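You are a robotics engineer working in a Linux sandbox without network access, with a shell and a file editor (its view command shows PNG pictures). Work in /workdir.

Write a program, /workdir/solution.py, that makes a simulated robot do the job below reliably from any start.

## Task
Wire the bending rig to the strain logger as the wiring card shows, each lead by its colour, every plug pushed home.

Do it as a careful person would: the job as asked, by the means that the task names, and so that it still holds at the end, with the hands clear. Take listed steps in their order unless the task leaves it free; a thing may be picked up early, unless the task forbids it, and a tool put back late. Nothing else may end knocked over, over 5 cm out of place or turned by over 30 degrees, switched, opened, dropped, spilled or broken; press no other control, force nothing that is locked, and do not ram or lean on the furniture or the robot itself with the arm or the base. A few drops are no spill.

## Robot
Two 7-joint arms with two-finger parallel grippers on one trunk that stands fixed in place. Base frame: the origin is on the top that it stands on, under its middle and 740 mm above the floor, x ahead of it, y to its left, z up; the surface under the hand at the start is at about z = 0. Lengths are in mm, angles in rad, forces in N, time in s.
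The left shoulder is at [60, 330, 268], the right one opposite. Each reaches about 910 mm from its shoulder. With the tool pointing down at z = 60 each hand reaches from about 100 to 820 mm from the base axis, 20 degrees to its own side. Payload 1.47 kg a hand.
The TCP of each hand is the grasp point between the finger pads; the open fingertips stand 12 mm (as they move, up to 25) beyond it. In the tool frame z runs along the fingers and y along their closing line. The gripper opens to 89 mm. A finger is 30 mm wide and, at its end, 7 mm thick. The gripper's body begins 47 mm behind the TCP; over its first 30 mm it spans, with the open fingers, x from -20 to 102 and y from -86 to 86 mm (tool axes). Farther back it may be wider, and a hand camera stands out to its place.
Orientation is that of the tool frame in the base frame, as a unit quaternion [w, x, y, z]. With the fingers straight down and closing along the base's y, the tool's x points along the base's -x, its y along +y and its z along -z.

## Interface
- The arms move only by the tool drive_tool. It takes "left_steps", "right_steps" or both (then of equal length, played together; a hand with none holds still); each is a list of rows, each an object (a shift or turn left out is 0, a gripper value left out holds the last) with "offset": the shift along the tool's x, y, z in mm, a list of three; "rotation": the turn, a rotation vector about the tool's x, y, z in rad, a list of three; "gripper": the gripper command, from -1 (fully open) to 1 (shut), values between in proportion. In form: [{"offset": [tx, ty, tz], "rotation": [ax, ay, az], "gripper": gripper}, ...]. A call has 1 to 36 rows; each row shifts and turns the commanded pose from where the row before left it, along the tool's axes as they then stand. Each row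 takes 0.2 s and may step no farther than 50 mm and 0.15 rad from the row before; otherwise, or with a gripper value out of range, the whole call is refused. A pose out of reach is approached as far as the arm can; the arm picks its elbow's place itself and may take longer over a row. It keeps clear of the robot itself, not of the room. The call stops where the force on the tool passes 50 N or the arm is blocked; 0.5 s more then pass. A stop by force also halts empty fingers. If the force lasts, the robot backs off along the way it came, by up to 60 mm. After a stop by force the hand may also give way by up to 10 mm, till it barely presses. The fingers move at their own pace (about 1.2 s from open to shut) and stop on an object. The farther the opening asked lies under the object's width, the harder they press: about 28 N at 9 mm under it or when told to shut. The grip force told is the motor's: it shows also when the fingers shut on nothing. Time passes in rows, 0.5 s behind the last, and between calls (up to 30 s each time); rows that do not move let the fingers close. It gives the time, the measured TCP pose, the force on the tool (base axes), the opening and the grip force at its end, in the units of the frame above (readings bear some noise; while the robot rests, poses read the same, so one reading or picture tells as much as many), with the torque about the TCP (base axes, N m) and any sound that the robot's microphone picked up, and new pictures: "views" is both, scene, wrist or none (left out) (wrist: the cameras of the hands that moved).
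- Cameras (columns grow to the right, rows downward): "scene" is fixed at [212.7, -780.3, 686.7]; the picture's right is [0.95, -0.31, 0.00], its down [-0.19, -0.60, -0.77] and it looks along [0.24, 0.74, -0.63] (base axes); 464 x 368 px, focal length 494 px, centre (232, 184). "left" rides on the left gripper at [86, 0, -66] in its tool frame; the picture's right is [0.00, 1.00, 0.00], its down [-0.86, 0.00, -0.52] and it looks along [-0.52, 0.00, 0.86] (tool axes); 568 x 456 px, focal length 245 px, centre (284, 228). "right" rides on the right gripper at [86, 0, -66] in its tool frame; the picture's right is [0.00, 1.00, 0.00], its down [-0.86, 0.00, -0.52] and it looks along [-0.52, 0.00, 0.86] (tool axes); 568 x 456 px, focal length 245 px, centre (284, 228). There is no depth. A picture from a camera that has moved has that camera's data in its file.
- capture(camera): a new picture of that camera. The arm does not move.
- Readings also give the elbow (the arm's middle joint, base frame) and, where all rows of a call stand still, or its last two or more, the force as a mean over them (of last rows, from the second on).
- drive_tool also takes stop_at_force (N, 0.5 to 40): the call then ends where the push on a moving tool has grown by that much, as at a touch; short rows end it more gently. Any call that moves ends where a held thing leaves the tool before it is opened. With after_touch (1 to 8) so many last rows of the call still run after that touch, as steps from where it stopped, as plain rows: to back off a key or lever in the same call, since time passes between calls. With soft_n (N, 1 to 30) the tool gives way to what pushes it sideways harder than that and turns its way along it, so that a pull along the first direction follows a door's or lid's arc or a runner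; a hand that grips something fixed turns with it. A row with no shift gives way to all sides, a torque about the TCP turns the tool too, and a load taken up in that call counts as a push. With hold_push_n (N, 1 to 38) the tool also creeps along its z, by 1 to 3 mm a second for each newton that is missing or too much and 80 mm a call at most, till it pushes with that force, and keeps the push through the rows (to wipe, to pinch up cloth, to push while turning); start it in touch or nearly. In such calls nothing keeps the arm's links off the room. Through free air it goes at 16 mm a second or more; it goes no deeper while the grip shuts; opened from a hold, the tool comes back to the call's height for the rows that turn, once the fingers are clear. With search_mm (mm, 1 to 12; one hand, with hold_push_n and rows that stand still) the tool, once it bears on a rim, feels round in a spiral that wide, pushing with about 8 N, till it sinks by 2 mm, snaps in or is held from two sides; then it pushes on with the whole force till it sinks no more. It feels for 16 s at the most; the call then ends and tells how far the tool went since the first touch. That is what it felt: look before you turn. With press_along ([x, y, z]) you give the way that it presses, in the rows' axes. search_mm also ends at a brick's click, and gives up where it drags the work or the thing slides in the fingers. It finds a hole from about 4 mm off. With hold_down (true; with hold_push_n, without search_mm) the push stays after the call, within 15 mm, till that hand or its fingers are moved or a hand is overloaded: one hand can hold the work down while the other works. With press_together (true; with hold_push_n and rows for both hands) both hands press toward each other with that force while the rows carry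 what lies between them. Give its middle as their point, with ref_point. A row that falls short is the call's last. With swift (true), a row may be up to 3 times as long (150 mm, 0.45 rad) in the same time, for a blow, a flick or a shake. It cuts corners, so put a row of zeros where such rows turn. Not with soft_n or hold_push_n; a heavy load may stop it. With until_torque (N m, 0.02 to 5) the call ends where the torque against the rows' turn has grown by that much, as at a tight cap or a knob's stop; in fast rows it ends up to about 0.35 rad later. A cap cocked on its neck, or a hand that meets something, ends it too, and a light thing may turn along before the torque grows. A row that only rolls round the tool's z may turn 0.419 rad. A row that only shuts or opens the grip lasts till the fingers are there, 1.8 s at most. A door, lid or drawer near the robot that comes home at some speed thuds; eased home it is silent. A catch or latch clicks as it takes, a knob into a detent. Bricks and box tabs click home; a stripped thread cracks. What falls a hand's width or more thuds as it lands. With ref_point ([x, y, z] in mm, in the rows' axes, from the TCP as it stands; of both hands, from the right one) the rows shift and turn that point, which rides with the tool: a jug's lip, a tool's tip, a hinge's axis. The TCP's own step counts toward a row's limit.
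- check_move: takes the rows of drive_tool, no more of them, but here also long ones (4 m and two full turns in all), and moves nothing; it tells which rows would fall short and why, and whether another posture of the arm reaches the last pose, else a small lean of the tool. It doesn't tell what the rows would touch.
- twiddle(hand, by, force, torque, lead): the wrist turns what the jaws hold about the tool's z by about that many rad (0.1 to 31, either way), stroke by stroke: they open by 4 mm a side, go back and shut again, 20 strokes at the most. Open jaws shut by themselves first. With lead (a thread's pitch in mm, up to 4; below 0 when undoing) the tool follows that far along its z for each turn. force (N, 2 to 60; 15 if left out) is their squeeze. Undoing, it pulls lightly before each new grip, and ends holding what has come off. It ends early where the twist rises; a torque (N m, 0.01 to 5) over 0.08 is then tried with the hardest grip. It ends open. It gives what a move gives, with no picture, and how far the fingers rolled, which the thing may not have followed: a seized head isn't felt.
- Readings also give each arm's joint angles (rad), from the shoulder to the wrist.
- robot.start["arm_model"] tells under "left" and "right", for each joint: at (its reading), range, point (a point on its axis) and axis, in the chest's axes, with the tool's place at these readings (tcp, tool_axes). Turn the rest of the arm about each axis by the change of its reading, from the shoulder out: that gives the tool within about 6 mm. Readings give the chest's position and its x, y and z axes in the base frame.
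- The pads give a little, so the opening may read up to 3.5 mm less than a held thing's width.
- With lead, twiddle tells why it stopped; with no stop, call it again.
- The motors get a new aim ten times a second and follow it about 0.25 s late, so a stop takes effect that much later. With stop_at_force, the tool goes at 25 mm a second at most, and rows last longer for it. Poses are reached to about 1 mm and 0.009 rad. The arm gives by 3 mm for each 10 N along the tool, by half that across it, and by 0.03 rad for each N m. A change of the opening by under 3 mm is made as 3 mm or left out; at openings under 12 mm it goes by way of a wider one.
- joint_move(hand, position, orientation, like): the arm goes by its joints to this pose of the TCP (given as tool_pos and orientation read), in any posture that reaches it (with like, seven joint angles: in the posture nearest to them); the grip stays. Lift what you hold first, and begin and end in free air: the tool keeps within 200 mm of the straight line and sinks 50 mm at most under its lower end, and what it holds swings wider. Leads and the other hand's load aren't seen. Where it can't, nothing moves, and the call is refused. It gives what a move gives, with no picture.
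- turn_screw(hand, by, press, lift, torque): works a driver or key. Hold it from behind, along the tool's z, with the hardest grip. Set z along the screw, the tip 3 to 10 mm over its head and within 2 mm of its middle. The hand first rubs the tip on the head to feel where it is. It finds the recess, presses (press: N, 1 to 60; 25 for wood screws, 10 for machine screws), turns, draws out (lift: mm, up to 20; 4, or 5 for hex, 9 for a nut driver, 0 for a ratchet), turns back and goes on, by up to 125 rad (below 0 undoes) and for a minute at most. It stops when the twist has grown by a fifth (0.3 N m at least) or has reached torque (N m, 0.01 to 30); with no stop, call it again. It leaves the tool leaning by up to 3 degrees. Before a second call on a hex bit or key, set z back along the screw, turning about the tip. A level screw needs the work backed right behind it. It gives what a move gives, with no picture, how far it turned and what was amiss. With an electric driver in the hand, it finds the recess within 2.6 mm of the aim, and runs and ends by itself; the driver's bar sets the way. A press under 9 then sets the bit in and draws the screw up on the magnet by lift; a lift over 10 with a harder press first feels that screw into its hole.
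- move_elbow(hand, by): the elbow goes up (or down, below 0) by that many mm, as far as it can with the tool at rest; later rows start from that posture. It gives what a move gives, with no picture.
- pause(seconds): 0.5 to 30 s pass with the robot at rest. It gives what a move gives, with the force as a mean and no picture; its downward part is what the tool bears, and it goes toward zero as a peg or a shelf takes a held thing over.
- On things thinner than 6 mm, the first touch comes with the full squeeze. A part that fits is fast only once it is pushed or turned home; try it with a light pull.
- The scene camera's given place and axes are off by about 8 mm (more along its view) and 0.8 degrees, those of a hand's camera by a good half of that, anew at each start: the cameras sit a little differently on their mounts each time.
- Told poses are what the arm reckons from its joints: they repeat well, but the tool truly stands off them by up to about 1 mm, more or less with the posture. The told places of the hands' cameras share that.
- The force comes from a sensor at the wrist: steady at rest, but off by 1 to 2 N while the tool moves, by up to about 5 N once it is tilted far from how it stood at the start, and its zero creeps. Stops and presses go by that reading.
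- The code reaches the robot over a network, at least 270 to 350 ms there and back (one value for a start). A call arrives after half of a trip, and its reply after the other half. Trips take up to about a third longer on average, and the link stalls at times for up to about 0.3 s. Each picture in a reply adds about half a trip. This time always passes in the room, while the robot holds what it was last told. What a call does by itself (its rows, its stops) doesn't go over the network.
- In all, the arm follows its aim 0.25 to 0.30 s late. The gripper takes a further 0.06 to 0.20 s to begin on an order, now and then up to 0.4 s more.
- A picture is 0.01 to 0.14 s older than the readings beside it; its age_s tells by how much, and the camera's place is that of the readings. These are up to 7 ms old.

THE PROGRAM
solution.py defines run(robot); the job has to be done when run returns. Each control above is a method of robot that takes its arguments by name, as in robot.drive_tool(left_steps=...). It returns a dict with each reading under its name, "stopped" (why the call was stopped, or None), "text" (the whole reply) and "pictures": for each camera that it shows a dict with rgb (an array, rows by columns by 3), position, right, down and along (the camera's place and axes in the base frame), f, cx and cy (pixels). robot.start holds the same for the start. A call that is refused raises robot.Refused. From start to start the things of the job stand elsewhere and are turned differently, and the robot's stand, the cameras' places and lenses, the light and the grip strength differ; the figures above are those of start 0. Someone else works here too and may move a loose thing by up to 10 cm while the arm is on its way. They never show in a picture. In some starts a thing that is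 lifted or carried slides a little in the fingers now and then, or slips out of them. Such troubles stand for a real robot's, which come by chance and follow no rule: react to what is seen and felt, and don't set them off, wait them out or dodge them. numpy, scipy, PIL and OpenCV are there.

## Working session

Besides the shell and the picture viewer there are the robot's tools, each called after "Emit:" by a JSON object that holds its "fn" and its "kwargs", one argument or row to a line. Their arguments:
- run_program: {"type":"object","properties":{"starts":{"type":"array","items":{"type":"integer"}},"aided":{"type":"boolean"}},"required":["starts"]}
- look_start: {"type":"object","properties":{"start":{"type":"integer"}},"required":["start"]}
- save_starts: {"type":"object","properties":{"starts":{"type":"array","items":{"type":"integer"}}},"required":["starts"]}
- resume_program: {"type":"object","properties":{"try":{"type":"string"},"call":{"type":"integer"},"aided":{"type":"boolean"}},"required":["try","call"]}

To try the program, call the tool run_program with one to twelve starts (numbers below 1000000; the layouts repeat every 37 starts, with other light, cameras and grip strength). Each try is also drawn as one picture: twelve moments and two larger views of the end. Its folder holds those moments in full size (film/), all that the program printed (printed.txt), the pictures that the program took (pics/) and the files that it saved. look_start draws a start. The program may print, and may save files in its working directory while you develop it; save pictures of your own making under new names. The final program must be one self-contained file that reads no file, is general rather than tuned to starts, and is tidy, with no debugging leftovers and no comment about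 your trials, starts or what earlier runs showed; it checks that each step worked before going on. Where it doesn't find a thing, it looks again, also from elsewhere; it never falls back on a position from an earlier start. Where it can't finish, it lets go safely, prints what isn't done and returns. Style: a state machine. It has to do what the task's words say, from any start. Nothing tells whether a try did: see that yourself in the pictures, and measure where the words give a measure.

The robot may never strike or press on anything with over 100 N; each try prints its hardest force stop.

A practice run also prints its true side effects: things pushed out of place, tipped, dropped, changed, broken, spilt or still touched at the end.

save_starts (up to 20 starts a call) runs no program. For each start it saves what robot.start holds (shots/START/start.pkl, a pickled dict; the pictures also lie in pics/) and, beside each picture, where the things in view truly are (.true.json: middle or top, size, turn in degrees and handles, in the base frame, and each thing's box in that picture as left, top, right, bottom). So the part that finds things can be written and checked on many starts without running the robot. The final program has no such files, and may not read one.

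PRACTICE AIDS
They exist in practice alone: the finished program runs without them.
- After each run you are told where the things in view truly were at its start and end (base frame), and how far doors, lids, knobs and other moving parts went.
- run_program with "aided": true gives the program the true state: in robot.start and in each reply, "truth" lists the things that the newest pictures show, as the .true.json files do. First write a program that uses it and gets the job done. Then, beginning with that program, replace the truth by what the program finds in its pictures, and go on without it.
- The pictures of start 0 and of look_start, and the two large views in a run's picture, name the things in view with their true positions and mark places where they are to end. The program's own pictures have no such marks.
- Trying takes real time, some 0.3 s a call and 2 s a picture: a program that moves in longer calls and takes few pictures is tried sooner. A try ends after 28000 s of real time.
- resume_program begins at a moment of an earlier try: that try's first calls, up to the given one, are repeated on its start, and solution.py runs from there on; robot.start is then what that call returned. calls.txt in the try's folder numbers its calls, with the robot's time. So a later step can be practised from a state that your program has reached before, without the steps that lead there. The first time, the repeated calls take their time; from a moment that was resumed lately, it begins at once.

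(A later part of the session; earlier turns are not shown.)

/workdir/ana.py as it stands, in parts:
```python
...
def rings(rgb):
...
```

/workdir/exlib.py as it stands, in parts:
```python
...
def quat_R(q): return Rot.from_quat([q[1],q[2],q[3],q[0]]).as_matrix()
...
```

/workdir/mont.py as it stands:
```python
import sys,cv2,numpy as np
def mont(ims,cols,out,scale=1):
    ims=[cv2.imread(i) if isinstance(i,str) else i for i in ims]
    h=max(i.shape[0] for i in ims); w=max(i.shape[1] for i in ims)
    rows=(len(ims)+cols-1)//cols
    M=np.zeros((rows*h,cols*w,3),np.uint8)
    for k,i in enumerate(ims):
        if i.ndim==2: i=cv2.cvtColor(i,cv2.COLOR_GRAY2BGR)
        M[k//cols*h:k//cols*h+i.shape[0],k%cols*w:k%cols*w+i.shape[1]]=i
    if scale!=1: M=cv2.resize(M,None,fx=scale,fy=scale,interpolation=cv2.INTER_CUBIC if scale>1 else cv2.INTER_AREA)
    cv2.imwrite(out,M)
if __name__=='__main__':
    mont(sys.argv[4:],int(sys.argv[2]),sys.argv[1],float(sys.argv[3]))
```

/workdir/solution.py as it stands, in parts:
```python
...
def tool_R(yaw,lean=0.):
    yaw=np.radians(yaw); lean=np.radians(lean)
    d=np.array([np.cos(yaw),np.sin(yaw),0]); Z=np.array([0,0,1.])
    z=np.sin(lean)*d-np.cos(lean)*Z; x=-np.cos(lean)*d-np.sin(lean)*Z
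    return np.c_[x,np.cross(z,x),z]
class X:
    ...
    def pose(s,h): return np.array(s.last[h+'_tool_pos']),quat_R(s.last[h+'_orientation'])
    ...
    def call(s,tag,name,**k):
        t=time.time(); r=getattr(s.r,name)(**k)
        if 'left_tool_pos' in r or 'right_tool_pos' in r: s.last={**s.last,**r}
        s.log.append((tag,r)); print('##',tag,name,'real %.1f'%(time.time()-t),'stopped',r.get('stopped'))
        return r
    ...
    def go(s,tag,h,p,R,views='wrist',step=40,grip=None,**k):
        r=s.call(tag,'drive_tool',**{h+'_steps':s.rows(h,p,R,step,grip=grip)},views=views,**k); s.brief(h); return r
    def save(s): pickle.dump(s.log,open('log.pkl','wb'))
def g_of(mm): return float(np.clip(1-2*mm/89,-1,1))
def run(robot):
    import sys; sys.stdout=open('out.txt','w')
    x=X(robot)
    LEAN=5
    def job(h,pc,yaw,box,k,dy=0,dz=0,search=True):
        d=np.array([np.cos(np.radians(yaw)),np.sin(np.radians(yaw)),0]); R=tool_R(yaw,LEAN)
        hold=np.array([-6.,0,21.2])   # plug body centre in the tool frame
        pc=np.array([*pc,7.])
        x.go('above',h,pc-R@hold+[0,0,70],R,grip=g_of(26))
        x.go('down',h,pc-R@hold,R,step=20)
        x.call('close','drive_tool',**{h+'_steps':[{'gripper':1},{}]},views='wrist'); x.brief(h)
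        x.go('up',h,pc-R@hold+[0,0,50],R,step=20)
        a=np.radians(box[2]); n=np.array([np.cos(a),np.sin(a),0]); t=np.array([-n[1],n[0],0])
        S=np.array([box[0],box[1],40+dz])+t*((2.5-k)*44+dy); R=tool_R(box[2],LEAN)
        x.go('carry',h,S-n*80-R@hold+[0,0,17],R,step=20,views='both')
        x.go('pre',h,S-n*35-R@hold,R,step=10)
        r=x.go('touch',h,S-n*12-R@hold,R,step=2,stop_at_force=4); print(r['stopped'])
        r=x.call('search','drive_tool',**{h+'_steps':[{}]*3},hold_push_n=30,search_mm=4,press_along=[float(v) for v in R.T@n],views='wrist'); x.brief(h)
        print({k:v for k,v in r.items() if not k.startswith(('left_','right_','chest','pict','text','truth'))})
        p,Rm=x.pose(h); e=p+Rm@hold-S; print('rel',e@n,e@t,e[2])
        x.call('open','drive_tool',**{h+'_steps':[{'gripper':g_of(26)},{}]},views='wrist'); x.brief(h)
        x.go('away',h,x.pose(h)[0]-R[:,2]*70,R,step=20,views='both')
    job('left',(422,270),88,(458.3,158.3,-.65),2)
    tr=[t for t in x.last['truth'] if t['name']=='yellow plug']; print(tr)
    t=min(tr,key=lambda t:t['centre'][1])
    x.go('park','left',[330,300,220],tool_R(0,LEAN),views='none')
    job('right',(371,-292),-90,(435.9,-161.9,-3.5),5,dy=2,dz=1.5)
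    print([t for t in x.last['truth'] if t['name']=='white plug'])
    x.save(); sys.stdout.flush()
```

```bash
cd /workdir && cut -c1-330 runs/006_start0/out.txt | sed 's/ \[[^]]*,[^]]*,[^]]*,[^]]*\]//g'; P=runs/006_start0/pics; python3 mont.py tmp/a.png 4 0.8 $(ls $P/*left.png | sed -n '2,5p') $(ls $P/*right.png | sed -n '2,5p')
```

```text
## above drive_tool real 2.5 stopped None
   t 3.0 [421.3, 263.0, 97.6] F [0.0, 0.1, 0.0] T [-0.01, 0.01, 0.01] gap 25.5 0.0
## down drive_tool real 1.7 stopped None
   t 4.8 [424.0, 262.1, 41.9] F [-14.9, 6.6, 33.5] T [-0.44, -1.59, -0.02] gap 23.7 0.1
## close drive_tool real 3.0 stopped None
   t 6.9 [427.8, 260.5, 38.1] F [-0.4, 1.4, 21.4] T [-0.15, 0.12, 0.06] gap 0.0 19.9
## up drive_tool real 2.6 stopped None
   t 8.4 [416.1, 263.3, 67.4] F [0.1, 0.0, 0.0] T [0.0, 0.02, -0.01] gap 0.0 20.2
## carry drive_tool real 3.0 stopped None
   t 12.0 [370.6, 181.5, 77.1] F [-0.1, 0.1, 0.0] T [-0.03, -0.01, 0.0] gap 0.0 19.9
## pre drive_tool real 1.9 stopped None
   t 14.2 [417.0, 180.9, 60.7] F [-0.1, -0.2, -0.2] T [0.02, -0.01, 0.01] gap 0.0 20.3
## touch drive_tool real 2.5 stopped None
   t 17.6 [438.2, 180.9, 59.9] F [-0.1, -0.1, -0.4] T [0.01, -0.02, 0.01] gap 0.0 20.1
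None
## search drive_tool real 17.0 stopped None
   t 35.4 [441.3, 182.2, 60.0] F [-7.8, -4.0, 3.5] T [-0.04, 0.12, -0.03] gap 0.0 20.5
{'stopped': None, 'time': 35.4, "left joints allow a turn about the tool's z of": [0.349, -5.76], 'the left tool went since the first touch': [-0.1, 1.5, 0.4]}
rel -9.430589402363285 1.9765278366671326 -0.5890665466726759
## open drive_tool real 2.7 stopped None
   t 37.9 [441.3, 182.6, 59.9] F [-0.1, -0.2, 0.1] T [0.03, 0.02, 0.0] gap 26.0 0.2
## away drive_tool real 2.2 stopped None
   t 39.8 [439.3, 184.2, 129.8] F [0.2, 0.6, 0.1] T [-0.08, 0.03, -0.02] gap 26.0 0.1
[{'name': 'yellow plug', 'centre': [422.0, 270.0, 7.0], 'size': [14.0, 14.0, 54.0], 'yaw': -3.0, 'tilt': 90, 'foot_top_z': [0.0, 14.0]}, {'name': 'yellow plug', 'centre': [402.0, -260.0, 7.0], 'size': [14.0, 14.0, 54.0], 'yaw': 178.0, 'tilt': 90, 'foot_top_z': [0.0, 14.0]}]
## park drive_tool real 1.5 stopped None
   t 42.0 [329.2, 299.2, 219.0] F [0.1, 0.3, 0.3] T [-0.05, 0.02, 0.0] gap 26.0 0.0
## above drive_tool real 2.6 stopped None
   t 45.4 [371.0, -284.1, 98.0] F [0.0, -0.3, 0.1] T [0.03, 0.0, 0.01] gap 25.5 0.1
## down drive_tool real 1.8 stopped stopped in row 4 (right hand): the force on the tool passed its limit at 108 N (the readings are from after the stop); the commanded pose is now the measured one
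   t 47.2 [374.1, -283.5, 68.1] F [-0.2, 0.0, 0.5] T [-0.01, -0.01, 0.01] gap 25.5 0.0
## close drive_tool real 2.1 stopped None
   t 49.2 [373.7, -283.8, 68.4] F [0.2, -0.1, -0.1] T [0.02, 0.02, 0.0] gap 0.0 22.5
## up drive_tool real 1.5 stopped None
   t 50.5 [371.3, -283.8, 77.2] F [0.0, -0.2, 0.0] T [0.03, 0.0, -0.01] gap 0.0 23.0
## carry drive_tool real 3.1 stopped None
   t 53.7 [341.2, -263.8, 79.3] F [0.2, -0.3, -0.1] T [0.05, 0.03, 0.01] gap 0.0 23.1
## pre drive_tool real 2.2 stopped None
   t 55.9 [387.9, -268.1, 61.7] F [0.1, -0.3, 0.2] T [0.05, 0.01, 0.01] gap 0.0 22.2
## touch drive_tool real 2.8 stopped None
   t 59.2 [409.4, -268.4, 63.0] F [0.2, -0.2, 0.1] T [0.03, 0.04, 0.01] gap 0.0 22.6
None
## search drive_tool real 18.3 stopped None
   t 77.1 [412.0, -268.2, 62.9] F [-8.0, 2.1, 2.3] T [0.07, 0.14, -0.01] gap 0.0 22.2
{'stopped': None, 'time': 77.1, "right joints allow a turn about the tool's z of": [5.76, -0.873], 'the right tool went since the first touch': [0.0, -0.3, 0.4], 'stops so far': '1, the hardest at 108 N'}
rel -9.570993436439135 0.6125684321027112 0.7930008654478442
## open drive_tool real 2.6 stopped None
   t 79.5 [411.8, -268.2, 62.9] F [-0.8, 0.5, 0.1] T [0.02, 0.02, 0.0] gap 26.0 0.1
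## away drive_tool real 2.0 stopped None
   t 81.3 [408.2, -269.7, 133.5] F [0.2, -0.2, 0.2] T [0.03, 0.04, 0.01] gap 26.0 0.0
[{'name': 'white plug', 'centre': [372.0, 238.0, 7.0], 'size': [14.0, 14.0, 54.0], 'yaw': -179.0, 'tilt': 90, 'foot_top_z': [0.0, 14.0]}, {'name': 'white plug', 'centre': [371.0, -292.0, 7.0], 'size': [14.0, 14.0, 54.0], 'yaw': -180.0, 'tilt': 90, 'foot_top_z': [0.0, 14.0]}]
```

View /workdir/tmp/a.png

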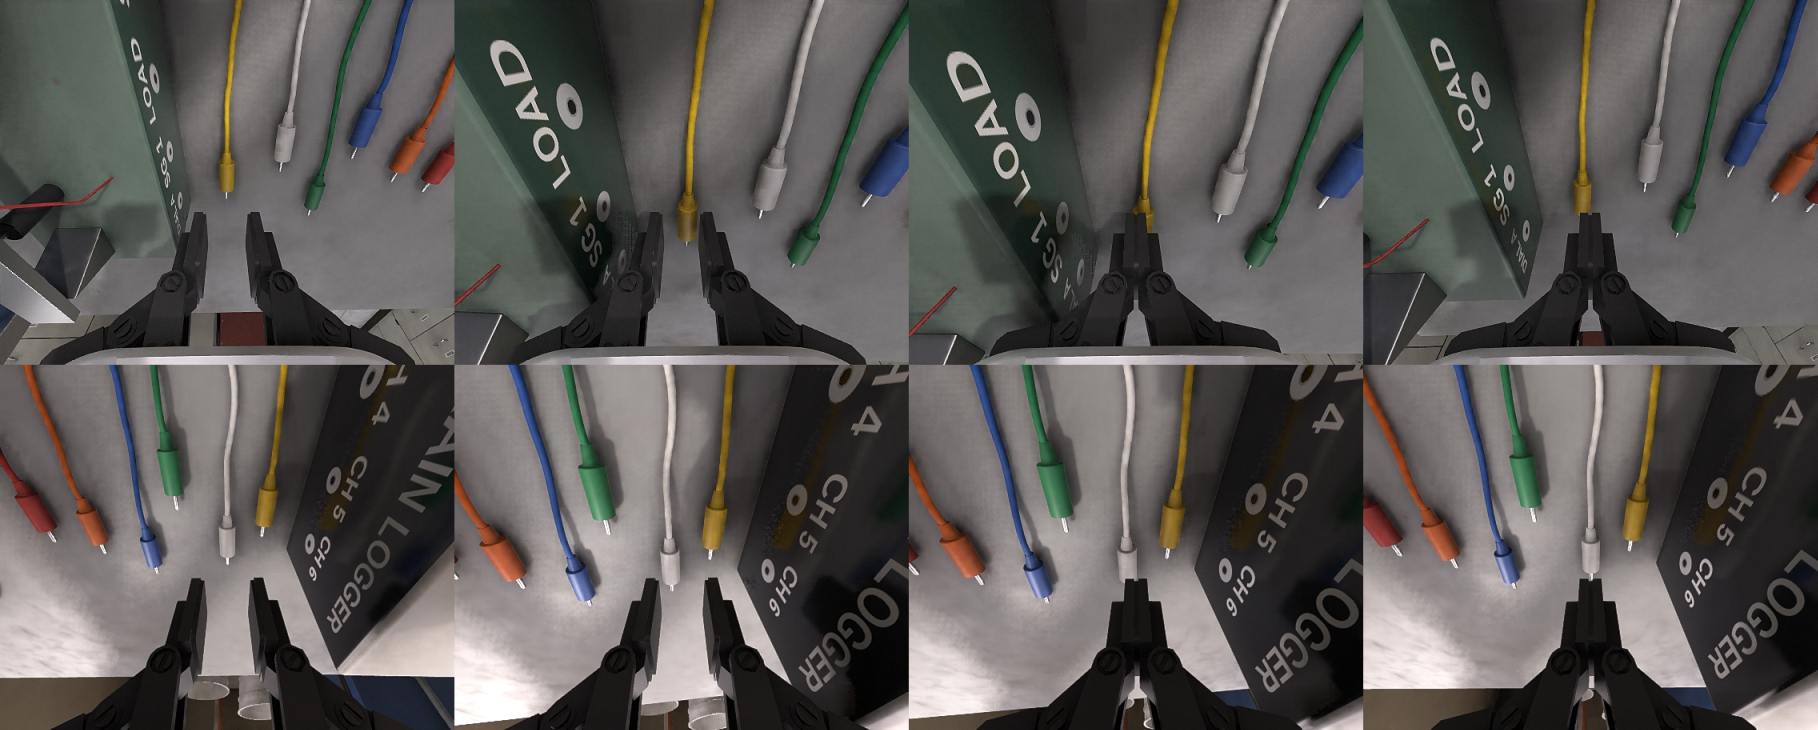

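```bash
cd /workdir && python3 - <<'E'
s=open('solution.py').read()
i=s.index("    job('left',(422,270)")
s=s[:i]+'''
    h='right'
    x.go('a',h,[340,-170,150],tool_R(-93.5,0),views='none',grip=g_of(22))
    for z in (125,110,100,90,80,70,60,50,40,33):
        x.go('b',h,[365 if z<85 else 390,-170,z],tool_R(-93.5,0),views='none',step=15) if z>65 else x.go('b',h,[355,-170,z],tool_R(-93.5,0),views='none',step=15)
        x.go('probe',h,[425,-170,z],tool_R(-93.5,0),views='none',step=2.5,stop_at_force=3)
        print('PROBE y',z-110,435.4-x.pose(h)[0][0],x.last[h+'_finger_gap'])
        x.go('b',h,x.pose(h)[0]-[15,0,0],tool_R(-93.5,0),views='none',step=15)
    x.go('a',h,[340,-170,150],tool_R(-93.5,0),views='none',grip=g_of(22))
    x.go('a',h,[340,-170,150],tool_R(-3.5,0),views='none',grip=g_of(22))
    for z in (125,90,70,60,50,40,33):
        x.go('b',h,[385,-170,z],tool_R(-3.5,0),views='none',step=15)
        x.go('probe',h,[430,-170,z],tool_R(-3.5,0),views='none',step=2.5,stop_at_force=3)
        print('PROBE x',z-110,435.4-x.pose(h)[0][0])
        x.go('b',h,x.pose(h)[0]-[20,0,0],tool_R(-3.5,0),views='none',step=15)
    x.go('a',h,[330,-300,220],tool_R(-3.5,0),views='none',grip=g_of(22))
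    job('left',(333,297),90,(458.3,158.3,-.65),0)
    x.go('park','left',[330,300,220],tool_R(0,LEAN),views='both')
    tr=[t for t in x.last['truth'] if t['name']=='green plug']; print(tr)
    t=min(tr,key=lambda t:t['centre'][1])
    job('right',t['centre'][:2],-90+(t['yaw']+90)%180-90,(435.9,-161.9,-3.5),1,dy=2,dz=1.5)
    x.go('park','right',[330,-100,220],tool_R(0,LEAN),views='both')
    print([t for t in x.last['truth'] if t['name']=='green plug'])
    x.save(); sys.stdout.flush()
'''
open('solution.py','w').write(s)
E
```

```text
(no output)
```

Emit:
{"fn": "run_program", "kwargs": {
  "starts": [0],
  "aided": true
}}

```text
start 0: the program ran to its end; ended at 163 s after 77 calls; force stops 0; side effects: none; picture: runs/007_start0/film.png
truly, at the start (base frame, mm): green lead middle [332.0, 32.0, 3.0]; green plug middle [333.0, 297.0, 7.0], turned 0.0 degrees; green plug middle [332.0, -233.0, 7.0], turned -1.0 degrees; red lead middle [221.0, 2.0, 3.0]; red plug middle [225.0, 267.0, 7.0], turned -1.0 degrees; red plug middle [219.0, -263.0, 7.0], turned -2.0 degrees; yellow lead middle [411.0, 5.0, 3.0]; yellow plug middle [422.0, 270.0, 7.0], turned 178.0 degrees; yellow plug middle [403.0, -260.0, 7.0], turned -2.0 degrees; blue lead middle [306.0, -39.0, 3.0]; blue plug middle [309.0, 226.0, 7.0], turned -1.0 degrees; blue plug middle [301.0, -304.0, 7.0], turned 179.0 degrees; white lead middle [372.0, -27.0, 3.0]; white plug middle [372.0, 238.0, 7.0], turned -179.0 degrees; white plug middle [371.0, -292.0, 7.0], turned -180.0 degrees; orange lead middle [261.0, -12.0, 3.0]
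truly, at the end (base frame, mm): green lead middle [337.0, 90.0, 17.0]; green plug middle [446.0, 268.0, 40.0], turned -89.0 degrees; green plug middle [433.0, -92.0, 40.0], turned -97.0 degrees; red lead middle [221.0, 2.0, 3.0]; red plug middle [225.0, 267.0, 7.0], turned -1.0 degrees; red plug middle [219.0, -263.0, 7.0], turned -2.0 degrees; yellow lead middle [411.0, 5.0, 3.0]; yellow plug middle [422.0, 270.0, 7.0], turned 178.0 degrees; yellow plug middle [402.0, -260.0, 7.0], turned -2.0 degrees; blue lead middle [305.0, -38.0, 3.0]; blue plug middle [310.0, 227.0, 7.0], turned -6.0 degrees; blue plug middle [303.0, -302.0, 7.0], turned 176.0 degrees; white lead middle [372.0, -27.0, 3.0]; white plug middle [372.0, 238.0, 7.0], turned 180.0 degrees; white plug middle [371.0, -292.0, 7.0], turned 180.0 degrees; orange lead middle [261.0, -12.0, 3.0]
```

```bash
cd /workdir && R=runs/007_start0; grep PROBE $R/out.txt | cut -c1-22; sed -n '/## above/,$p' $R/out.txt | cut -c1-330  | sed 's/ \[[^]]*,[^]]*,[^]]*,[^]]*\]//g; s/drive_tool//; s/stopped None//'; P=$R/pics; python3 mont.py tmp/a.png 4 0.8 $(ls $P/*left.png | sed -n '4p;6,9p;11,12p') $(ls $P/*right.png | sed -n '4p;7p;9p;12p') $(ls $P/*scene.png | tail -1)
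```

```text
PROBE y 15 24.79999999
PROBE y 0 25.099999999
PROBE y -10 25.0 21.2
PROBE y -20 29.6999999
PROBE y -30 39.2999999
PROBE y -40 61.3999999
PROBE y -50 62.7999999
PROBE y -60 62.5999999
PROBE y -70 62.3999999
PROBE y -77 62.5 21.6
PROBE x 15 15.19999999
PROBE x -20 16.1999999
PROBE x -40 16.0999999
PROBE x -50 20.5999999
PROBE x -60 21.6999999
PROBE x -70 23.5
PROBE x -77 24.8999999
## above  real 2.4 
   t 109.8 [333.2, 289.5, 98.0] F [0.2, 0.1, 0.3] T [-0.03, 0.04, 0.0] gap 25.5 0.0
## down  real 1.5 
   t 111.7 [332.4, 289.6, 27.4] F [0.1, 0.0, 0.4] T [-0.02, 0.01, 0.01] gap 25.5 0.0
## close  real 2.1 
   t 113.8 [332.2, 289.6, 27.6] F [0.1, 0.1, 0.6] T [-0.03, 0.0, 0.0] gap 14.0 28.3
## up  real 2.8 
   t 115.5 [333.1, 289.3, 77.2] F [0.3, -0.1, 0.1] T [0.0, 0.04, 0.0] gap 14.0 28.3
## carry  real 8.6 
   t 118.9 [372.1, 269.2, 77.5] F [0.0, 0.3, 0.2] T [-0.05, -0.01, 0.01] gap 14.0 27.7
## pre  real 5.7 
   t 121.1 [417.0, 268.6, 61.0] F [0.0, -0.1, 0.2] T [0.0, 0.01, 0.01] gap 14.0 28.0
## touch  real 6.7 stopped stopped in row 9 (left hand): the force on the tool changed by as much as was asked; the commanded pose now lies on the row's line, as far along as the tool got
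   t 123.9 [429.9, 269.0, 60.5] F [3.1, 0.8, -1.3] T [-0.01, 0.03, 0.04] gap 14.0 27.5
stopped in row 9 (left hand): the force on the tool changed by as much as was asked; the commanded pose now lies on the row's line, as far along as the tool got
## search  real 10.5 stopped stopped in row 3 (left hand): it sank and bears again, or is held from two sides; the commanded pose is now the measured one
   t 129.4 [444.1, 268.9, 60.5] F [-0.6, 0.8, 0.5] T [-0.07, -0.03, 0.02] gap 14.0 27.6
{'stopped': 'stopped in row 3 (left hand): it sank and bears again, or is held from two sides; the commanded pose is now the measured one', 'time': 129.4, "left joints allow a turn about the tool's z of": [0.0, -6.283], 'the left tool went since the first touch': [9.8, 0.3, -0.2], 'heard': 'snap', 'stopped in row 3 (left hand)':
rel -10.347876729694345 0.20992440847464516 -0.9317652538425705
## open  real 2.7 
   t 131.2 [444.1, 268.9, 60.5] F [-0.2, 0.4, 0.7] T [-0.07, -0.02, 0.0] gap 25.5 0.0
## away  real 2.1 
   t 133.1 [437.0, 269.2, 130.2] F [0.3, 0.0, 0.5] T [0.0, 0.04, 0.01] gap 25.5 0.1
## park  real 1.7 
   t 135.2 [330.5, 300.0, 219.6] F [0.3, 0.0, 0.6] T [0.0, 0.05, 0.01] gap 25.5 0.1
[{'name': 'green plug', 'centre': [446.0, 268.0, 40.0], 'size': [14.0, 14.0, 54.0], 'yaw': -96.0, 'tilt': 90, 'foot_top_z': [32.0, 48.0]}, {'name': 'green plug', 'centre': [329.0, -187.0, 7.0], 'size': [14.0, 14.0, 54.0], 'yaw': -175.0, 'tilt': 90, 'foot_top_z': [-2.0, 16.0]}]
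## above  real 2.4 
   t 138.7 [328.4, -178.7, 97.6] F [0.1, -0.2, 0.3] T [0.03, 0.0, 0.01] gap 25.5 0.1
## down  real 1.9 
   t 140.6 [328.8, -179.8, 29.7] F [-0.2, -1.0, 3.7] T [0.08, 0.08, 0.02] gap 25.5 0.2
## close  real 4.4 
   t 142.6 [328.1, -179.6, 29.3] F [-3.8, -0.9, 8.7] T [0.12, 0.21, 0.04] gap 13.6 27.7
## up  real 4.0 
   t 144.3 [328.5, -179.4, 76.1] F [0.2, -0.1, -0.1] T [0.02, 0.03, 0.0] gap 13.6 28.3
## carry  real 8.1 
   t 147.6 [353.0, -88.1, 78.8] F [-0.1, -0.5, -0.1] T [0.07, -0.02, 0.01] gap 13.6 28.0
## pre  real 4.4 
   t 149.9 [397.1, -92.0, 62.5] F [-0.3, -0.4, -0.1] T [0.06, -0.04, 0.01] gap 13.6 27.9
## touch  real 5.0 stopped stopped in row 7 (right hand): the force on the tool changed by as much as was asked; the commanded pose now lies on the row's line, as far along as the tool got
   t 152.3 [406.0, -92.4, 62.3] F [-0.5, -0.9, 0.2] T [0.05, -0.02, -0.01] gap 13.6 27.7
stopped in row 7 (right hand): the force on the tool changed by as much as was asked; the commanded pose now lies on the row's line, as far along as the tool got
## search  real 10.8 stopped stopped in row 3 (right hand): it sank and bears again, or is held from two sides; the commanded pose is now the measured one
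   t 157.2 [429.3, -91.3, 62.8] F [0.7, -0.6, 0.0] T [0.06, 0.03, -0.05] gap 13.6 27.7
{'stopped': 'stopped in row 3 (right hand): it sank and bears again, or is held from two sides; the commanded pose is now the measured one', 'time': 157.2, "right joints allow a turn about the tool's z of": [6.283, -0.524], 'the right tool went since the first touch': [22.7, 1.5, 0.4], 'heard': 'snap', 'stopped in row 3 (right h
rel -4.380254833386311 1.1524012229067089 0.27313308110214507
## open  real 2.1 
   t 159.1 [428.8, -91.3, 62.5] F [0.0, -0.5, 0.1] T [0.07, 0.0, 0.01] gap 25.5 0.0
## away  real 1.7 
   t 160.9 [422.4, -91.4, 132.8] F [0.0, -0.3, 0.0] T [0.05, 0.0, 0.0] gap 25.5 0.1
## park  real 1.7 
   t 163.0 [329.9, -100.6, 218.9] F [0.1, -0.4, 0.1] T [0.07, 0.01, 0.01] gap 25.5 0.1
[{'name': 'green plug', 'centre': [446.0, 268.0, 40.0], 'size': [14.0, 14.0, 54.0], 'yaw': -89.0, 'tilt': 90, 'foot_top_z': [32.0, 48.0]}, {'name': 'green plug', 'centre': [433.0, -92.0, 40.0], 'size': [14.0, 14.0, 54.0], 'yaw': -97.0, 'tilt': 90, 'foot_top_z': [31.0, 49.0]}]
```

View /workdir/tmp/a.png

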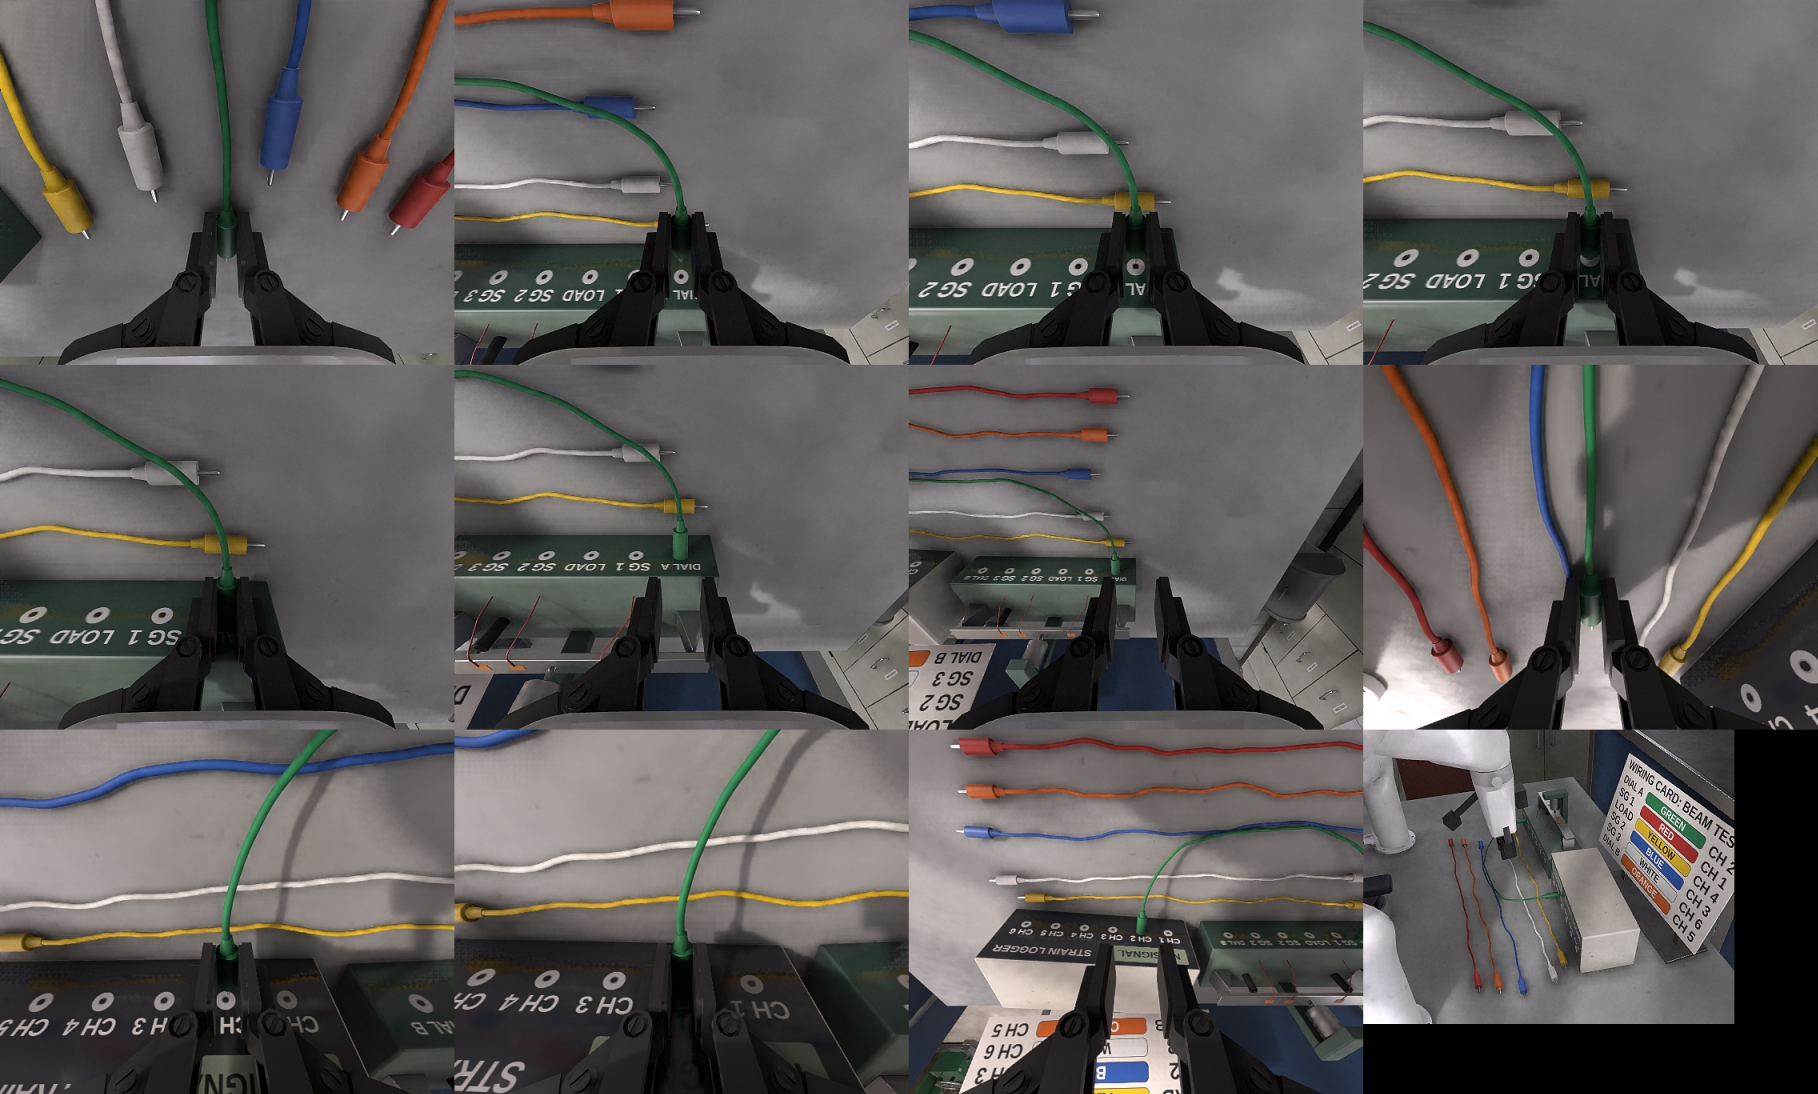

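```bash
cd /workdir; cat >> ana.py <<'E'
def socks(b): return np.array([[b[0]-np.sin(b[2])*(k-2.5)*44,b[1]+np.cos(b[2])*(k-2.5)*44,40] for k in range(6)])
def proj(p,c,P):
    R=np.c_[p['right'],p['down'],p['along']]; q=((P-p['position'])@R-c[:3])@Rot.from_rotvec(c[3:6]).as_matrix()
    return q[...,:2]/q[...,2:]*p['f']+[p['cx'],p['cy']]
def fitbox(p,c,box):
    rr=rings(p['rgb']); obs=[]
    for k,u in enumerate(proj(p,c,socks(box))):
        d=np.linalg.norm(rr[:,:2]-u,axis=1)
        if d.min()<20: obs.append((k,rr[d.argmin(),:2]))
    o=least_squares(lambda b:np.concatenate([proj(p,c,socks(b)[k])-u for k,u in obs]),box,loss='soft_l1',f_scale=.3)
    return o.x*[1,1,57.3],len(obs)
C0={'left':np.r_[-0.86,-3.74,-6.77,np.radians([.06,.6,0])],'right':np.r_[-1.6,-2.71,5.5,np.radians([-.3,.14,.52])]}
E
python3 - <<'E'
from ana import *
for k,r in pickle.load(open('runs/007_start0/log.pkl','rb')):
    if k in('carry','pre','touch','search','away','park'):
        for h,p in r['pictures'].items():
            if h!='scene': print(k,h,fitbox(p,C0[h],[458,158,0] if h=='left' else [436,-162,-.06]))
E
python3 - <<'E'
s=open('solution.py').read()
i=s.index("        r=x.go('touch'"); j=s.index("        x.call('open'"); k=s.index("    h='right'")
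s=s[:i]+'''        x.go('pre2',h,S-n*30-R@hold,R,step=10,views='none')
        for i in range(26):
            r=x.call('st','drive_tool',**{h+'_steps':[{'offset':[float(v) for v in R.T@n*1.0]}]})
            p,Rm=x.pose(h); e=p+Rm@hold-S; print('STEP',i,np.round([e@n,e@t,e[2]],1),r[h+'_ft_force'],r.get('heard'),r[h+'_finger_gap'])
'''+s[j:k]+'''
    job('left',(333,297),90,(458.3,158.3,-.65),0)
    x.go('park','left',[330,300,220],tool_R(0,LEAN),views='both')
    job('right',(301,-304),-91,(435.9,-161.9,-3.5),5)
    x.go('park','right',[330,-100,220],tool_R(0,LEAN),views='both')
    x.save(); sys.stdout.flush()
'''
open('solution.py','w').write(s)
E
```

```text
carry left (array([457.68, 158.98,  -0.5 ]), 4)
pre left (array([456.65, 158.85,  -0.49]), 3)
touch left (array([457.63, 158.62,  -0.55]), 3)
search left (array([457.72, 158.53,  -0.68]), 3)
away left (array([458.17, 158.49,  -0.59]), 4)Traceback (most recent call last):
  File "<stdin>", line 5, in <module>
  File "/workdir/ana.py", line 38, in fitbox
    d=np.linalg.norm(rr[:,:2]-u,axis=1)
                     ~~^^^^^^
IndexError: too many indices for array: array is 1-dimensional, but 2 were indexed
```

Emit:
{"fn": "run_program", "kwargs": {
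  "starts": [0,37,74,111],
  "aided": true
}}

```text
start 0: the program ran to its end; ended at 104 s after 72 calls; force stops 0; side effects: none; picture: runs/008_start0/film.png
truly, at the start (base frame, mm): green lead middle [332.0, 32.0, 3.0]; green plug middle [333.0, 297.0, 7.0], turned 0.0 degrees; green plug middle [332.0, -233.0, 7.0], turned -1.0 degrees; red lead middle [221.0, 2.0, 3.0]; red plug middle [225.0, 267.0, 7.0], turned -1.0 degrees; red plug middle [219.0, -263.0, 7.0], turned -2.0 degrees; yellow lead middle [411.0, 5.0, 3.0]; yellow plug middle [422.0, 270.0, 7.0], turned 178.0 degrees; yellow plug middle [403.0, -260.0, 7.0], turned -2.0 degrees; blue lead middle [306.0, -39.0, 3.0]; blue plug middle [309.0, 226.0, 7.0], turned -1.0 degrees; blue plug middle [301.0, -304.0, 7.0], turned 179.0 degrees; white lead middle [372.0, -27.0, 3.0]; white plug middle [372.0, 238.0, 7.0], turned -179.0 degrees; white plug middle [371.0, -292.0, 7.0], turned -180.0 degrees; orange lead middle [261.0, -12.0, 3.0]
truly, at the end (base frame, mm): green lead middle [336.0, 73.0, 10.0]; green plug middle [447.0, 269.0, 40.0], turned 89.0 degrees; green plug middle [330.0, -187.0, 7.0], turned -175.0 degrees; red lead middle [221.0, 2.0, 3.0]; red plug middle [225.0, 267.0, 7.0], turned -1.0 degrees; red plug middle [219.0, -263.0, 7.0], turned -2.0 degrees; yellow lead middle [411.0, 5.0, 3.0]; yellow plug middle [422.0, 270.0, 7.0], turned 178.0 degrees; yellow plug middle [403.0, -260.0, 7.0], turned -2.0 degrees; blue lead middle [309.0, -70.0, 10.0]; blue plug middle [307.0, 191.0, 7.0], turned -7.0 degrees; blue plug middle [416.0, -271.0, 40.0], turned -96.0 degrees; white lead middle [372.0, -27.0, 3.0]; white plug middle [372.0,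 238.0, 7.0], turned -179.0 degrees; white plug middle [371.0, -292.0, 7.0], turned -180.0 degrees; orange lead middle [261.0, -12.0, 3.0]

start 37: the program ran to its end; ended at 101 s after 72 calls; force stops 0; side effects: none; picture: runs/008_start37/film.png
truly, at the start (base frame, mm): green lead middle [332.0, 32.0, 3.0]; green plug middle [333.0, 297.0, 7.0], turned 0.0 degrees; green plug middle [332.0, -233.0, 7.0], turned -1.0 degrees; red lead middle [221.0, 2.0, 3.0]; red plug middle [225.0, 267.0, 7.0], turned -1.0 degrees; red plug middle [219.0, -263.0, 7.0], turned -2.0 degrees; yellow lead middle [411.0, 5.0, 3.0]; yellow plug middle [422.0, 270.0, 7.0], turned 178.0 degrees; yellow plug middle [403.0, -260.0, 7.0], turned -2.0 degrees; blue lead middle [306.0, -39.0, 3.0]; blue plug middle [309.0, 226.0, 7.0], turned -1.0 degrees; blue plug middle [301.0, -304.0, 7.0], turned 179.0 degrees; white lead middle [372.0, -27.0, 3.0]; white plug middle [372.0, 238.0, 7.0], turned -179.0 degrees; white plug middle [371.0, -292.0, 7.0], turned -180.0 degrees; orange lead middle [261.0, -12.0, 3.0]
truly, at the end (base frame, mm): green lead middle [336.0, 73.0, 10.0]; green plug middle [447.0, 269.0, 40.0], turned -81.0 degrees; green plug middle [330.0, -188.0, 7.0], turned -175.0 degrees; red lead middle [221.0, 2.0, 3.0]; red plug middle [225.0, 267.0, 7.0], turned -1.0 degrees; red plug middle [219.0, -263.0, 7.0], turned -2.0 degrees; yellow lead middle [411.0, 5.0, 3.0]; yellow plug middle [422.0, 270.0, 7.0], turned 178.0 degrees; yellow plug middle [403.0, -260.0, 7.0], turned -2.0 degrees; blue lead middle [306.0, -69.0, 9.0]; blue plug middle [307.0, 192.0, 7.0], turned -7.0 degrees; blue plug middle [410.0, -270.0, 39.0],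 turned -106.0 degrees; white lead middle [372.0, -27.0, 3.0]; white plug middle [372.0, 238.0, 7.0], turned -179.0 degrees; white plug middle [371.0, -292.0, 7.0], turned -180.0 degrees; orange lead middle [261.0, -12.0, 3.0]

start 74: the program ran to its end; ended at 99 s after 72 calls; force stops 0; side effects: none; picture: runs/008_start74/film.png
truly, at the start (base frame, mm): green lead middle [332.0, 32.0, 3.0]; green plug middle [333.0, 297.0, 7.0], turned 0.0 degrees; green plug middle [332.0, -233.0, 7.0], turned -1.0 degrees; red lead middle [221.0, 2.0, 3.0]; red plug middle [225.0, 267.0, 7.0], turned -1.0 degrees; red plug middle [219.0, -263.0, 7.0], turned -2.0 degrees; yellow lead middle [411.0, 5.0, 3.0]; yellow plug middle [422.0, 270.0, 7.0], turned 178.0 degrees; yellow plug middle [403.0, -260.0, 7.0], turned -2.0 degrees; blue lead middle [306.0, -39.0, 3.0]; blue plug middle [309.0, 226.0, 7.0], turned -1.0 degrees; blue plug middle [301.0, -304.0, 7.0], turned 179.0 degrees; white lead middle [372.0, -27.0, 3.0]; white plug middle [372.0, 238.0, 7.0], turned -179.0 degrees; white plug middle [371.0, -292.0, 7.0], turned -180.0 degrees; orange lead middle [261.0, -12.0, 3.0]
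truly, at the end (base frame, mm): green lead middle [336.0, 73.0, 10.0]; green plug middle [447.0, 269.0, 40.0], turned 60.0 degrees; green plug middle [330.0, -188.0, 7.0], turned -175.0 degrees; red lead middle [221.0, 2.0, 3.0]; red plug middle [225.0, 267.0, 7.0], turned -1.0 degrees; red plug middle [219.0, -263.0, 7.0], turned -2.0 degrees; yellow lead middle [411.0, 5.0, 3.0]; yellow plug middle [422.0, 270.0, 7.0], turned 178.0 degrees; yellow plug middle [403.0, -260.0, 7.0], turned -2.0 degrees; blue lead middle [306.0, -69.0, 9.0]; blue plug middle [307.0, 192.0, 7.0], turned -7.0 degrees; blue plug middle [410.0, -271.0, 38.0], turned -107.0 degrees; white lead middle [372.0, -27.0, 3.0]; white plug middle [372.0, 238.0, 7.0], turned -179.0 degrees; white plug middle [371.0, -292.0, 7.0], turned -180.0 degrees; orange lead middle [261.0, -12.0, 3.0]

start 111: the program ran to its end; ended at 104 s after 72 calls; force stops 0; side effects: none; picture: runs/008_start111/film.png
truly, at the start (base frame, mm): green lead middle [332.0, 32.0, 3.0]; green plug middle [333.0, 297.0, 7.0], turned 0.0 degrees; green plug middle [332.0, -233.0, 7.0], turned -1.0 degrees; red lead middle [221.0, 2.0, 3.0]; red plug middle [225.0, 267.0, 7.0], turned -1.0 degrees; red plug middle [219.0, -263.0, 7.0], turned -2.0 degrees; yellow lead middle [411.0, 5.0, 3.0]; yellow plug middle [422.0, 270.0, 7.0], turned 178.0 degrees; yellow plug middle [403.0, -260.0, 7.0], turned -2.0 degrees; blue lead middle [306.0, -39.0, 3.0]; blue plug middle [309.0, 226.0, 7.0], turned -1.0 degrees; blue plug middle [301.0, -304.0, 7.0], turned 179.0 degrees; white lead middle [372.0, -27.0, 3.0]; white plug middle [372.0, 238.0, 7.0], turned -179.0 degrees; white plug middle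 [371.0, -292.0, 7.0], turned -180.0 degrees; orange lead middle [261.0, -12.0, 3.0]
truly, at the end (base frame, mm): green lead middle [336.0, 73.0, 10.0]; green plug middle [447.0, 269.0, 40.0], turned -85.0 degrees; green plug middle [329.0, -188.0, 7.0], turned -175.0 degrees; red lead middle [221.0, 2.0, 3.0]; red plug middle [225.0, 267.0, 7.0], turned -1.0 degrees; red plug middle [219.0, -263.0, 7.0], turned -2.0 degrees; yellow lead middle [411.0, 5.0, 3.0]; yellow plug middle [422.0, 270.0, 7.0], turned 178.0 degrees; yellow plug middle [403.0, -260.0, 7.0], turned -2.0 degrees; blue lead middle [306.0, -69.0, 9.0]; blue plug middle [307.0, 192.0, 7.0], turned -7.0 degrees; blue plug middle [410.0, -271.0, 39.0], turned -107.0 degrees; white lead middle [372.0, -27.0, 3.0]; white plug middle [372.0, 238.0, 7.0], turned -179.0 degrees; white plug middle [371.0, -292.0, 7.0], turned -180.0 degrees; orange lead middle [261.0, -12.0, 3.0]
```

```bash
cd /workdir; python3 - <<'E'
import re
for s in (0,37,74,111):
    L=[l for l in open(f'runs/008_start{s}/out.txt') if l.startswith('STEP')]
    for a in (L[:26],L[26:]):
        o=[]
        for l in a:
            v=[float(t) for t in re.findall(r'-?\d+\.?\d*',l)]
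            o.append(f"{v[1]:.1f}:{-v[4]:.0f}"+('S' if 'snap' in l else ''))
        print(s,a[0][7:28],' '.join(o))
    print([l.split('gap')[1][:12] for l in open(f'runs/008_start{s}/out.txt') if 'gap 1' in l][::6])
E
```

```text
0 [-29.    0.3   0.5] [ -29.0:0 -28.1:0 -27.0:0 -26.5:1 -25.3:2 -24.9:2 -24.1:3 -23.3:4 -22.8:5 -21.6:3 -20.3:4 -19.6:5 -19.3:6 -18.7:7 -18.0:8 -17.0:10 -17.0:9 -15.5:9 -14.1:9S -13.4:11 -13.4:13 -13.4:15 -13.5:17 -13.3:20 -13.3:22 -12.9:23
0 [-29.1   0.4  -0.7] [ -29.1:-0 -28.2:-0 -27.0:-0 -25.8:-0 -25.1:-0 -24.4:1 -23.9:2 -23.2:3 -22.7:5 -22.5:6 -20.2:3 -19.5:4 -19.2:5 -18.3:8 -18.0:9 -17.4:12 -17.4:12 -17.3:15 -16.9:17 -13.9:10S -12.8:11 -12.7:13 -12.8:16 -12.8:20 -12.7:22 -12.6:24
[' 14.0 27.8 [', ' 13.6 27.6 [']
37 [-30.   -0.1   0.3] [ -30.0:0 -28.5:0 -27.6:0 -26.3:0 -25.4:0 -24.4:1 -24.5:1 -23.3:4 -23.1:4 -23.1:5 -22.6:7 -22.0:10 -19.3:6 -18.9:8 -18.9:8 -18.2:11 -18.2:12 -17.8:13 -17.4:16 -17.4:17 -17.0:18 -16.7:20 -16.7:20 -12.6:14S -12.3:15 -12.3:18
37 [-29.3  -0.3  -0.6] [ -29.3:1 -27.8:0 -27.2:0 -26.9:2 -26.8:5 -26.9:7 -26.9:11 -26.9:13 -26.9:16 -26.9:18 -26.7:20 -26.7:21 -26.6:21 -26.2:22 -25.8:22 -25.6:22 -25.3:24 -25.1:26 -25.0:26 -17.6:14 -17.6:18 -17.6:19 -17.6:22 -17.5:25 -17.6:26 -17.4:27
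[' 14.0 27.5 [', ' 13.7 27.5 [']
74 [-29.   -0.   -0.5] [ -29.0:-0 -29.2:-0 -27.5:-0 -26.5:-0 -25.5:-0 -25.0:1 -24.1:2 -23.7:4 -23.1:6 -22.8:7 -20.3:4 -19.4:5 -19.0:7 -18.9:7 -18.3:10 -18.1:10 -17.6:12 -17.5:13 -17.2:15 -17.0:18 -16.8:19 -16.5:19 -14.1:16 -13.5:18S -13.0:18 -12.5:19
74 [-28.9   0.   -0.2] [ -28.9:0 -27.5:0 -26.8:0 -26.7:4 -26.7:4 -26.7:7 -26.7:11 -26.7:13 -26.7:16 -26.6:18 -26.6:17 -26.3:18 -26.2:19 -26.0:20 -26.0:21 -18.9:9 -18.8:12 -18.7:14 -18.6:16 -18.4:20 -18.6:22 -18.6:24 -18.5:25 -18.5:26 -18.1:29 -17.6:29
[' 13.9 27.9 [', ' 13.7 28.4 [']
111 [-29.4  -0.1  -0.1] [ -29.4:0 -28.2:0 -27.3:0 -26.1:-0 -25.1:0 -24.4:1 -24.3:2 -22.7:4 -22.7:4 -22.3:5 -21.6:6 -19.8:5 -19.1:5 -18.9:6 -18.3:9 -17.8:11 -17.7:12 -17.3:14 -16.8:15 -16.5:19 -16.3:18 -16.0:21 -12.5:15S -12.4:17 -12.3:17 -12.3:20
111 [-29.6  -0.6  -0.3] [ -29.6:-0 -28.3:-0 -27.5:0 -27.1:2 -27.1:4 -27.2:6 -27.1:8 -27.2:11 -27.2:13 -27.2:17 -27.2:18 -27.1:20 -27.0:20 -26.8:21 -26.3:22 -26.3:24 -26.3:24 -25.9:24 -18.5:12 -18.5:14 -18.4:18 -18.5:20 -18.4:22 -18.3:25 -18.3:26 -18.4:28
[' 13.9 24.8 [', ' 13.6 24.1 [']
```

```bash
cd /workdir && python3 - <<'E'
from ana import *
from mont import mont
for k,r in pickle.load(open('runs/007_start0/log.pkl','rb')):
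    if k in('carry','pre','touch','search','away') and 'right' in r['pictures']:
        p=r['pictures']['right']; print(k,fitbox(p,C0['right'],[436,-162,-.06]))
ims=[]
for s in (0,37,74,111):
    for k,r in pickle.load(open(f'runs/008_start{s}/log.pkl','rb')):
        for h in ('left','right'):
            if k in('close','pre','open') and h in r['pictures']:
                if k=='close': print(s,h,r[h+'_tool_pos'],r[h+'_ft_force'],Rot.from_matrix(quat_R(r[h+'_orientation'])).as_euler('ZYX',degrees=True))
                im=r['pictures'][h]['rgb'][240:360,244:324,::-1]
                ims.append(cv2.resize((255*(im/255.)**.6).astype(np.uint8),None,fx=3,fy=3,interpolation=cv2.INTER_CUBIC))
mont(ims[:18],6,'tmp/a.png')
E
```

```text
carry (array([ 437.54, -162.79,   -3.69]), 4)
pre (array([ 436.98, -163.  ,   -3.52]), 4)
touch (array([ 437.45, -162.96,   -3.58]), 4)
search (array([ 441.18, -160.02,   -5.55]), 4)
away (array([ 440.92, -159.51,   -5.41]), 5)
0 left [333.5, 288.4, 28.0] [0.0, 0.1, 0.2] [ -89.76    5.02 -179.99]
0 right [301.5, -296.8, 27.3] [0.3, -0.2, 0.3] [  88.95    4.78 -179.96]
37 left [332.9, 289.6, 27.2] [0.0, 0.1, -0.1] [-90.08   4.94 179.92]
37 right [301.3, -296.1, 28.4] [-0.2, 0.3, -0.1] [  89.11    5.11 -179.96]
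74 left [333.4, 289.2, 27.1] [0.2, 0.3, 0.3] [ -89.75    4.94 -179.91]
74 right [301.3, -296.1, 28.2] [0.0, -0.1, -0.6] [  89.11    4.94 -179.96]
111 left [333.1, 289.5, 28.1] [-0.1, 0.1, 0.1] [-90.08   5.02 180.  ]
111 right [301.8, -296.4, 28.3] [0.1, -0.3, 0.1] [ 88.94   5.02 179.95]
```

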